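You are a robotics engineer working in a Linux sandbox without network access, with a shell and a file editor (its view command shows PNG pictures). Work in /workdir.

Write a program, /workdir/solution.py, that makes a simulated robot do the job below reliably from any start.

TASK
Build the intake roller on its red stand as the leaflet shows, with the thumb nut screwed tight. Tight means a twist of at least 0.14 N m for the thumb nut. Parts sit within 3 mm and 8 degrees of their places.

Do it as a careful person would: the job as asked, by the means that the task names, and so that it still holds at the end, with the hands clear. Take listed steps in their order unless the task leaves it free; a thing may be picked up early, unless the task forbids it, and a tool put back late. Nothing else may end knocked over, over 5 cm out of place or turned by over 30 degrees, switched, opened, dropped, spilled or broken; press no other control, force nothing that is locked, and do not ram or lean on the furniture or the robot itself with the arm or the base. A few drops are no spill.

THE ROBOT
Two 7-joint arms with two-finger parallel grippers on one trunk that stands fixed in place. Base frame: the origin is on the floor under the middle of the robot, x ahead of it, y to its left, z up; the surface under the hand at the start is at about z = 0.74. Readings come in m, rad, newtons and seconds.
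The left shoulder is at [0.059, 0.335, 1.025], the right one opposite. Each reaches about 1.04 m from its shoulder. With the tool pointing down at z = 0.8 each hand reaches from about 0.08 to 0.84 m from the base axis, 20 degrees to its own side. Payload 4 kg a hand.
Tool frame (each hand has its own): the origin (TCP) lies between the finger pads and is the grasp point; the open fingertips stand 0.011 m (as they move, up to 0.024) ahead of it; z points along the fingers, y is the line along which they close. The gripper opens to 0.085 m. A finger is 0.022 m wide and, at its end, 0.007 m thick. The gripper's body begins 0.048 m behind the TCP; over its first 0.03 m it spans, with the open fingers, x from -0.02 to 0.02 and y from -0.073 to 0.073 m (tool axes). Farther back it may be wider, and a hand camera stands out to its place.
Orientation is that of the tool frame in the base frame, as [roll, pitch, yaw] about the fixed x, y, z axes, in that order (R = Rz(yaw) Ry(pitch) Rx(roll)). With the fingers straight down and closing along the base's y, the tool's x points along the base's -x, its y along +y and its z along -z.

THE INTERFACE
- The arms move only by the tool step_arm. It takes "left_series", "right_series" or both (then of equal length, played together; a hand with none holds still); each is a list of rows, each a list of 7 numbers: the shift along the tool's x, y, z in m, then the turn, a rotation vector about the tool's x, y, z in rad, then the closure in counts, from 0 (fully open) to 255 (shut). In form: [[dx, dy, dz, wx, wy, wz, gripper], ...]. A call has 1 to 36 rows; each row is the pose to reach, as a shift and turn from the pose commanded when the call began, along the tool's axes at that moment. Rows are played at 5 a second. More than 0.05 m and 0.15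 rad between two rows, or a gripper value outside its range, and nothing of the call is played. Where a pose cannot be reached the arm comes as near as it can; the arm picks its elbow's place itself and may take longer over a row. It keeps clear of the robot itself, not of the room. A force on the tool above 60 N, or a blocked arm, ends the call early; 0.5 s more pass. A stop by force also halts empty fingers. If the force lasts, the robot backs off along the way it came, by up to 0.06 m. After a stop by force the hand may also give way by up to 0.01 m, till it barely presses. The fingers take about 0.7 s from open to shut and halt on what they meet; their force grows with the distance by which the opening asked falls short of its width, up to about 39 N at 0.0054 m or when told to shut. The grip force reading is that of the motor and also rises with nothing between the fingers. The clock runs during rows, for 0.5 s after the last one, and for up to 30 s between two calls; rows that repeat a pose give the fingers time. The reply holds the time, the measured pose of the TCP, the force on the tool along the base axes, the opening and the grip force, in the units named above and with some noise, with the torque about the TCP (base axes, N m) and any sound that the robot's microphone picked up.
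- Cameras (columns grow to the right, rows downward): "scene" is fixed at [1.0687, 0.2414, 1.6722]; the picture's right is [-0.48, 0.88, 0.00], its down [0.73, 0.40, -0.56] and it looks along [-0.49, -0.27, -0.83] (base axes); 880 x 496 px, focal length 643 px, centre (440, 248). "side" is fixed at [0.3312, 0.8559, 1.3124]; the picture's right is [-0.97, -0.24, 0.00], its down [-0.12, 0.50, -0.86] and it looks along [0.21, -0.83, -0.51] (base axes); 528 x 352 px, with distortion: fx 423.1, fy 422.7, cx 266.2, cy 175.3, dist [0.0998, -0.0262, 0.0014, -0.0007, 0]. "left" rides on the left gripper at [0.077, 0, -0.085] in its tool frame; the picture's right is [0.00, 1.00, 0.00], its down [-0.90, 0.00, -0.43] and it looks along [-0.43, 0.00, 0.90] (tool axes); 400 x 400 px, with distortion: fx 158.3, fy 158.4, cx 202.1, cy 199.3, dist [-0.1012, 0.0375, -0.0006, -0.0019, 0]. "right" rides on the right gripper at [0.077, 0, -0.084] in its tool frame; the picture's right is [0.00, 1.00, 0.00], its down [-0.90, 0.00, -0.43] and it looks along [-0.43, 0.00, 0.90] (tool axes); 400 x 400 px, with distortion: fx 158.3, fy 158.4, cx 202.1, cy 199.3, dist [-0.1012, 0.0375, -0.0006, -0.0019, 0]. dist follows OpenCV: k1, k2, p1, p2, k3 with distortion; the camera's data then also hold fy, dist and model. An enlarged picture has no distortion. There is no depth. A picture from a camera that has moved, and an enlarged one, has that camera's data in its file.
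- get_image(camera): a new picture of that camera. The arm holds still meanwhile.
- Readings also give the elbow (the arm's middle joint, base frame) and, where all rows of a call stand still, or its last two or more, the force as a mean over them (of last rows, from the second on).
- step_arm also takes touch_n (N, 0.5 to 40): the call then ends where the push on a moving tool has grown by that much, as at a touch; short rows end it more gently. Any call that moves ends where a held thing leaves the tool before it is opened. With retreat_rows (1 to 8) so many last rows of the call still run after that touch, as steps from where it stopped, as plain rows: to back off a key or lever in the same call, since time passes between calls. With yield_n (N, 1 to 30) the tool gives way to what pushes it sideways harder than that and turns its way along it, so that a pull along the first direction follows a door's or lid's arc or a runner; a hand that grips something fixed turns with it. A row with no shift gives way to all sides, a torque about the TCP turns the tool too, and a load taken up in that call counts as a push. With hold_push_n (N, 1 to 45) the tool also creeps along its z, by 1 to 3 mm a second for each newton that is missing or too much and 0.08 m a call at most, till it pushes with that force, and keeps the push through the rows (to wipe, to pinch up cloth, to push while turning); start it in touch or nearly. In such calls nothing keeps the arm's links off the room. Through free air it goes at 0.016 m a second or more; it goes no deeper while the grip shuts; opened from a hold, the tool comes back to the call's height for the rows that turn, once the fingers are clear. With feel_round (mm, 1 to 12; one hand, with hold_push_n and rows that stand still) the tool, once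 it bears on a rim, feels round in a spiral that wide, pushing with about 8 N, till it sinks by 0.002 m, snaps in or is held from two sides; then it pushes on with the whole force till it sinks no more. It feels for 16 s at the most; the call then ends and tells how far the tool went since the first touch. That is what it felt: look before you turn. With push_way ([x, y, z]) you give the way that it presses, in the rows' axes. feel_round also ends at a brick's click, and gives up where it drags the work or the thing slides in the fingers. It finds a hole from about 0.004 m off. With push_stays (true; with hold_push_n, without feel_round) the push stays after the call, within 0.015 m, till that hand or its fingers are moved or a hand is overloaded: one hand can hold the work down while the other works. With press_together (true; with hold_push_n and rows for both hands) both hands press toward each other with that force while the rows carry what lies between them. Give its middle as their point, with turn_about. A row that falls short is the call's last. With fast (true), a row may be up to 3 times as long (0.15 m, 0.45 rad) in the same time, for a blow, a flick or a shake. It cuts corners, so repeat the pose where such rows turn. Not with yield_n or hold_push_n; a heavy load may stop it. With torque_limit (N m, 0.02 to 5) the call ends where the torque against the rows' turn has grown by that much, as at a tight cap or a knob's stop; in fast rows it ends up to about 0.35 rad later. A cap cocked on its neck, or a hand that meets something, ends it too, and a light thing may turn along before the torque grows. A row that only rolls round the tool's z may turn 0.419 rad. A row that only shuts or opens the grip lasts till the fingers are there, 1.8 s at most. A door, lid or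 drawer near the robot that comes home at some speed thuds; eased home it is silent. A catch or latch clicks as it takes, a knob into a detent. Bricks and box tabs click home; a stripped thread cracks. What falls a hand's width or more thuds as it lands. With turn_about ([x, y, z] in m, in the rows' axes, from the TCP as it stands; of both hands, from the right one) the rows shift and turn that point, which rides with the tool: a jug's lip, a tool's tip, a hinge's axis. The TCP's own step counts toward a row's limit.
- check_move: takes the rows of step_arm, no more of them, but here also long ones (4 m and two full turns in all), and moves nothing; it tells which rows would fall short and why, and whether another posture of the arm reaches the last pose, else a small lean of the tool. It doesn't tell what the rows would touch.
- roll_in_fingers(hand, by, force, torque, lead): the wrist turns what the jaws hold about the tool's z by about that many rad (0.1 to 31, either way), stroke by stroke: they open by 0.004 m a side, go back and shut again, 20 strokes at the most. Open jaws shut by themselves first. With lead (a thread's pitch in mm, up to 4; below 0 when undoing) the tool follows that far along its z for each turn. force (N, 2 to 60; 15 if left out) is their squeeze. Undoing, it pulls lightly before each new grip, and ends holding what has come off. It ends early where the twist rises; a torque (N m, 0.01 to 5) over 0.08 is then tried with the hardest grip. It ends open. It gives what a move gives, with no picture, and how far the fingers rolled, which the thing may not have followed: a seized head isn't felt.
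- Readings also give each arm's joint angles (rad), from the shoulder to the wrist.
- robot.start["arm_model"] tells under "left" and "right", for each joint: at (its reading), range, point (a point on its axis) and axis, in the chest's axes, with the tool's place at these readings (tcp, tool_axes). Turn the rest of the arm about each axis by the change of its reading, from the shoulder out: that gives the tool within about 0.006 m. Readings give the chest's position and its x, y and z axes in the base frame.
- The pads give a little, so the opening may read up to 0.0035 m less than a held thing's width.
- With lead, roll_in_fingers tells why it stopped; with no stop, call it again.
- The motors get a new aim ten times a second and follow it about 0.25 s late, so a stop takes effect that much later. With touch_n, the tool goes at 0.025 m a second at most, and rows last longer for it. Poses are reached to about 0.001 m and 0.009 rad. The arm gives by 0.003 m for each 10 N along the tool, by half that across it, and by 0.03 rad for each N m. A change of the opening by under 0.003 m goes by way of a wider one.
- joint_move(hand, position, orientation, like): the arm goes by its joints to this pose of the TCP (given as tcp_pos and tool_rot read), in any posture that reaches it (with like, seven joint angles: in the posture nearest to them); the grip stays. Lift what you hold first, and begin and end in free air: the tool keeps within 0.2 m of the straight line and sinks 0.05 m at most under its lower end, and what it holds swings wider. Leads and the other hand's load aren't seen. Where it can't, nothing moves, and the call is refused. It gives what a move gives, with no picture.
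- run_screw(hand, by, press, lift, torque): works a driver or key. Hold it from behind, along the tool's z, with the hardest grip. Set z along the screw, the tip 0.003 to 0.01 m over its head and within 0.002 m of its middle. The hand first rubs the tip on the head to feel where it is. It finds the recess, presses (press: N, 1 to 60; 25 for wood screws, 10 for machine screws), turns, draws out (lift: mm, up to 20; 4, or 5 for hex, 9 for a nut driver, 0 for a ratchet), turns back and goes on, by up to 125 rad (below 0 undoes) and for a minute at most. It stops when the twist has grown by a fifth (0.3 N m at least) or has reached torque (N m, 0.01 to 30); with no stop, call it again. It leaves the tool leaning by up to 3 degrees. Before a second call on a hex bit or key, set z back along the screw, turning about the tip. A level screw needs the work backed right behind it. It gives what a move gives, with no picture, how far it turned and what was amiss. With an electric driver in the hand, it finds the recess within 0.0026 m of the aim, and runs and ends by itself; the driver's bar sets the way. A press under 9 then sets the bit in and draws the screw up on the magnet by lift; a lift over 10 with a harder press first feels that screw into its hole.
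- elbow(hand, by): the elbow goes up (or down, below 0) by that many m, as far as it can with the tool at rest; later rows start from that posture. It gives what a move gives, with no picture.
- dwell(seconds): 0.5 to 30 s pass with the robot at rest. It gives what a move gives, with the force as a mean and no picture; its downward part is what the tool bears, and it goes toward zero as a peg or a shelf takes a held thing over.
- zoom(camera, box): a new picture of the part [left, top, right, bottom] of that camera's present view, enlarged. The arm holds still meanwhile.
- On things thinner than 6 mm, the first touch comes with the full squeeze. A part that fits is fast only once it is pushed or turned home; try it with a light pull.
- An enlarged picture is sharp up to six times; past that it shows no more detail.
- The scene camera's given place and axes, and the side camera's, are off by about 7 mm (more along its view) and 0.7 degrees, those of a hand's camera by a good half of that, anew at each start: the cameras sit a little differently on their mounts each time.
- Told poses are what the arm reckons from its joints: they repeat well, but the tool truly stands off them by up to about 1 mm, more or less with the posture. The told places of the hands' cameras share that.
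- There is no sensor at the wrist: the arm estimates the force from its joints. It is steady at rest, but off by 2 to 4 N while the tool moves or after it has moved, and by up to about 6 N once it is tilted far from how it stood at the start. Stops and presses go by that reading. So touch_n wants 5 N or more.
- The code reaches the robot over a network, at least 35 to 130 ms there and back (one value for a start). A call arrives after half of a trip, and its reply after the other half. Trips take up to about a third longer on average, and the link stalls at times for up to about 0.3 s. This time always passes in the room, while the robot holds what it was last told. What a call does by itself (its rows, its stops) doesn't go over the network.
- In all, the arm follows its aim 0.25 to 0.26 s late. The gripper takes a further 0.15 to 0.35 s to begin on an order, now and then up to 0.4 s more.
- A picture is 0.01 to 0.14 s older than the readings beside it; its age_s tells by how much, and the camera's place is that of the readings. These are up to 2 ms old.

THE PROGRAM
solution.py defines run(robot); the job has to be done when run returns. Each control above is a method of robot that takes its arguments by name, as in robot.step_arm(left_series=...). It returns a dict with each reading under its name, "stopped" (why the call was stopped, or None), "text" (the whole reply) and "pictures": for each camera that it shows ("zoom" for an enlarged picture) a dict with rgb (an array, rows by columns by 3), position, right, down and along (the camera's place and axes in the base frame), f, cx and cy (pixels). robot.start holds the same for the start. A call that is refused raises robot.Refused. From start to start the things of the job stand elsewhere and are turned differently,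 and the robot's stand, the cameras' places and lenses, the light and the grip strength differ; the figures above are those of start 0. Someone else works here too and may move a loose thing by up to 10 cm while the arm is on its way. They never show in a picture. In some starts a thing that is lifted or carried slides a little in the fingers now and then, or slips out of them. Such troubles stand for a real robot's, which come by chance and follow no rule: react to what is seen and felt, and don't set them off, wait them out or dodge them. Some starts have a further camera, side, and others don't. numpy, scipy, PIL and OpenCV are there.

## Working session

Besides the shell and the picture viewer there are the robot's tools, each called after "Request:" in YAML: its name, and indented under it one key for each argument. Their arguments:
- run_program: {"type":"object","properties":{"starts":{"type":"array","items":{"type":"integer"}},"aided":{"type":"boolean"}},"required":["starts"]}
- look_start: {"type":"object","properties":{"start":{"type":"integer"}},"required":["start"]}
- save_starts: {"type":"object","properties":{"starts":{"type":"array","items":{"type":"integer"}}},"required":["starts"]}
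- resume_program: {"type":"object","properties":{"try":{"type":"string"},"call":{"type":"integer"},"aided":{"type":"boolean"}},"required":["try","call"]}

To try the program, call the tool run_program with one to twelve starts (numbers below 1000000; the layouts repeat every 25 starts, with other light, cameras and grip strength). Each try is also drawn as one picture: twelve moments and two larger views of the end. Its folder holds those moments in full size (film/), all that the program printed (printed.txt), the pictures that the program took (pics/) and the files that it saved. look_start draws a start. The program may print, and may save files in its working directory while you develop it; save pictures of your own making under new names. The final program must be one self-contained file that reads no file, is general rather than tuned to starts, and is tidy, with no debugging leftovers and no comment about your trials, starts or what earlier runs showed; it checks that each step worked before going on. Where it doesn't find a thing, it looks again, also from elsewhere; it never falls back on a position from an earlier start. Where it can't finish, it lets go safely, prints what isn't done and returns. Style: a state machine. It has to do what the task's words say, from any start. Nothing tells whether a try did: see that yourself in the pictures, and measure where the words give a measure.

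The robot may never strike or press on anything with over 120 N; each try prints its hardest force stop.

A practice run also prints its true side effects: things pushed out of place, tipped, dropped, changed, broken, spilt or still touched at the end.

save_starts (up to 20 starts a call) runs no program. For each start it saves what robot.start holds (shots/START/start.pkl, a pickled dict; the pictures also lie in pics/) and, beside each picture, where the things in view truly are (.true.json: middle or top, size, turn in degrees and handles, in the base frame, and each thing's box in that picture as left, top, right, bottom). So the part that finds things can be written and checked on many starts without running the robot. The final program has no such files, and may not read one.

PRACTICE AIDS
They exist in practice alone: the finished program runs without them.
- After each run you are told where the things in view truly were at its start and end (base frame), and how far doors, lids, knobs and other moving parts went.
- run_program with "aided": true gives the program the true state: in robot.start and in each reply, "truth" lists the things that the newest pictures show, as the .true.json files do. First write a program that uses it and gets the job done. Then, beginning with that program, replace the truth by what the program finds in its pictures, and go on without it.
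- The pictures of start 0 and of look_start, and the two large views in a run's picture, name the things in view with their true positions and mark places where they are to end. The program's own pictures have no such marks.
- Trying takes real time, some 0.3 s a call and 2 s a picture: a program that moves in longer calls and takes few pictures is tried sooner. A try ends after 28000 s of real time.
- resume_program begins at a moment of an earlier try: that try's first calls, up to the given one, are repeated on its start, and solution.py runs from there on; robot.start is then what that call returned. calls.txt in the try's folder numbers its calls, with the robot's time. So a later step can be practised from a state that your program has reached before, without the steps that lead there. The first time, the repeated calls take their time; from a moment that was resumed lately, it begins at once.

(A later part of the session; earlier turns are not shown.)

View /workdir/dev/end_views.png

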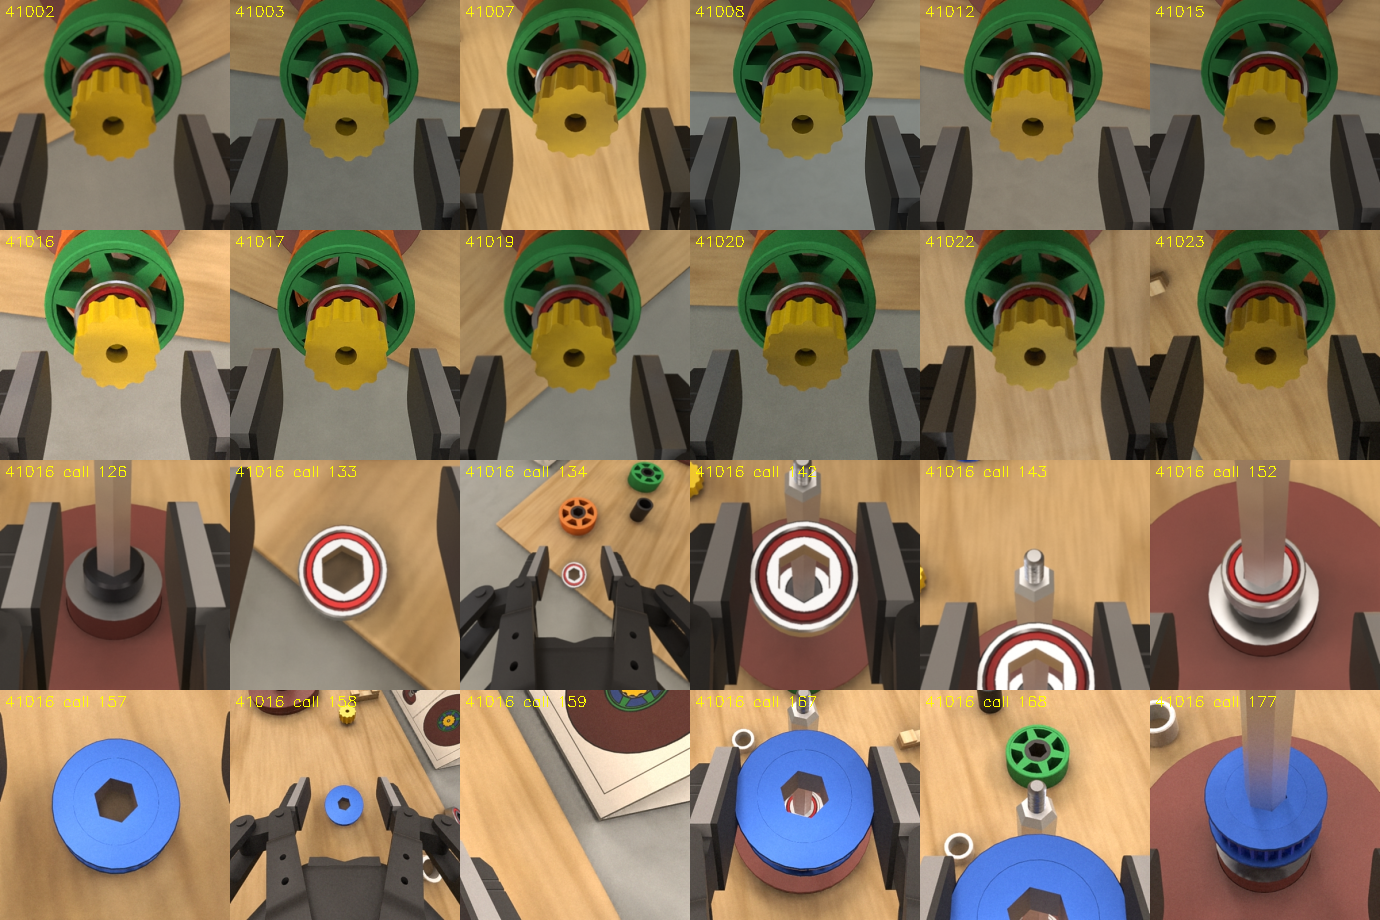

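```bash
cd /workdir && python - <<'EOF'
import glob,cv2,numpy as np,re
def tile(f,t):
    im=cv2.resize(cv2.imread(f),(200,200),interpolation=cv2.INTER_AREA); cv2.putText(im,t,(4,16),0,0.5,(0,255,255),1); return im
r='runs/027_start41016'
C=[l.split() for l in open(r+'/calls.txt') if l[0].isdigit()]
print(' '.join(f'{c[0]}{c[3][0]}' for c in C[345:435]))
zs=[int(c[0]) for c in C if c[3]=='zoom']; ps=sorted(glob.glob(r+'/pics/*zoom*.png'))
sel=[(n,p) for n,p in zip(zs,ps) if n>=352][:35]
ims=[tile(p,str(n)) for n,p in sel]; ims+=[ims[0]*0]*(35-len(ims))
cv2.imwrite('dev/end_views.png',np.vstack([np.hstack(ims[k:k+7]) for k in range(0,35,7)]))
EOF
md5sum solution.py runs/027_start41016/solution.py
```

```text
346s 347s 348s 349s 350s 351d 352z 353s 354s 355s 356d 357z 358z 359s 360s 361s 362s 363s 364d 365s 366s 367d 368z 369z 370z 371s 372d 373z 374z 375z 376z 377z 378z 379z 380z 381s 382s 383d 384z 385z 386z 387z 388s 389d 390z 391z 392z 393z 394z 395z 396z 397z 398z 399z 400z 401s 402s 403s 404d 405z 406z 407s 408s 409s 410s 411d 412s 413d 414z 415z 416s 417s 418s 419s 420s 421s 422s 423d 424z 425s 426s 427s 428d 429z 430z 431s 432s 433s 434s 435d
4d0e8bcce44d4b4128bf12992f1b5d05  solution.py
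4d0e8bcce44d4b4128bf12992f1b5d05  runs/027_start41016/solution.py
```

View /workdir/dev/end_views.png

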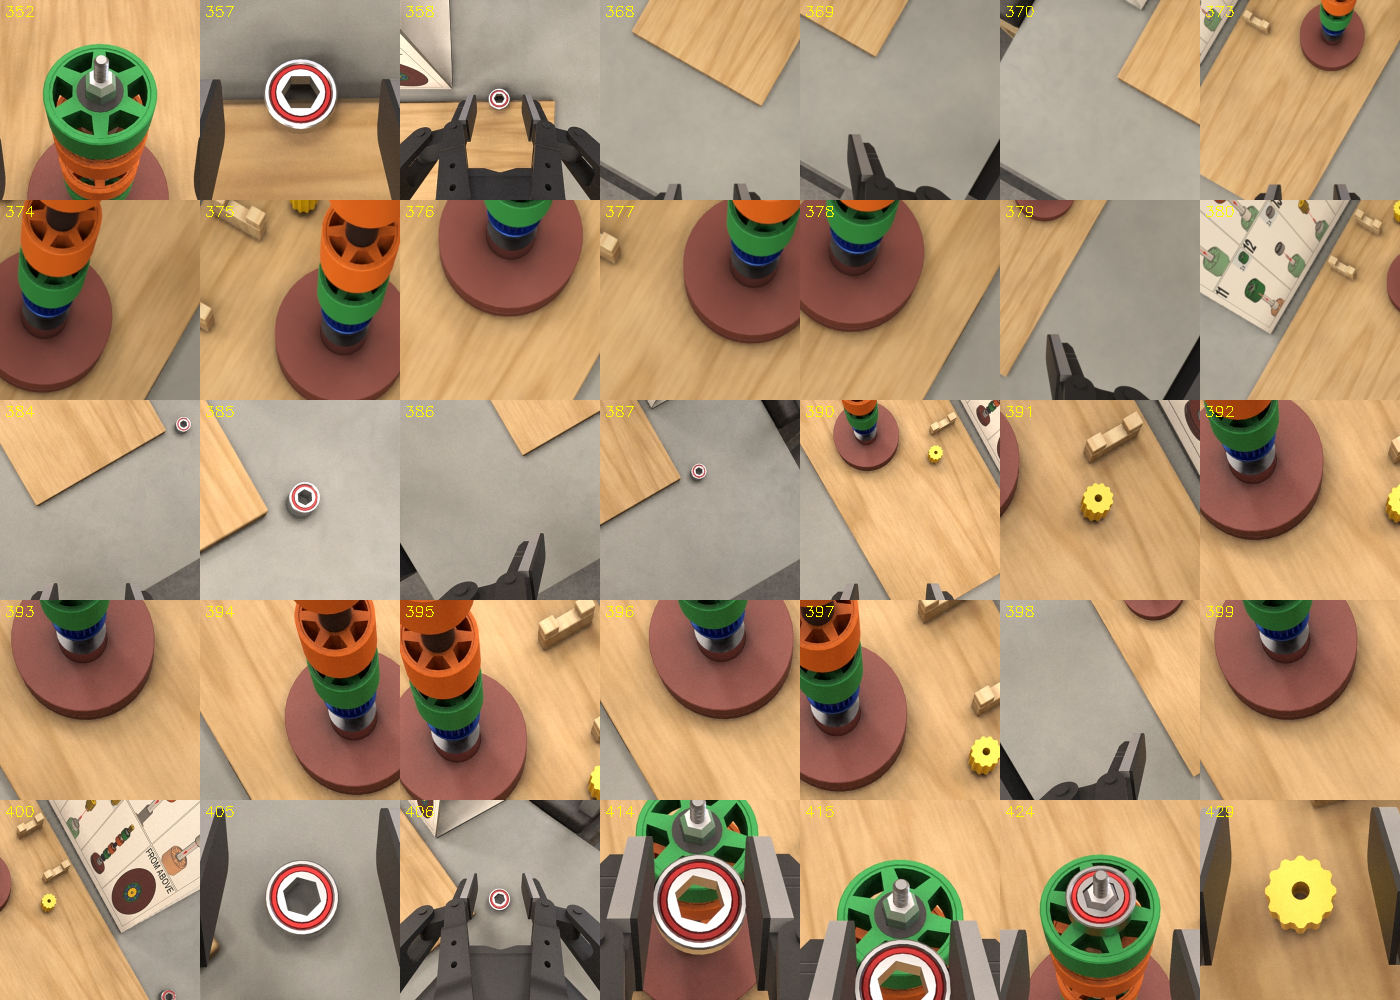

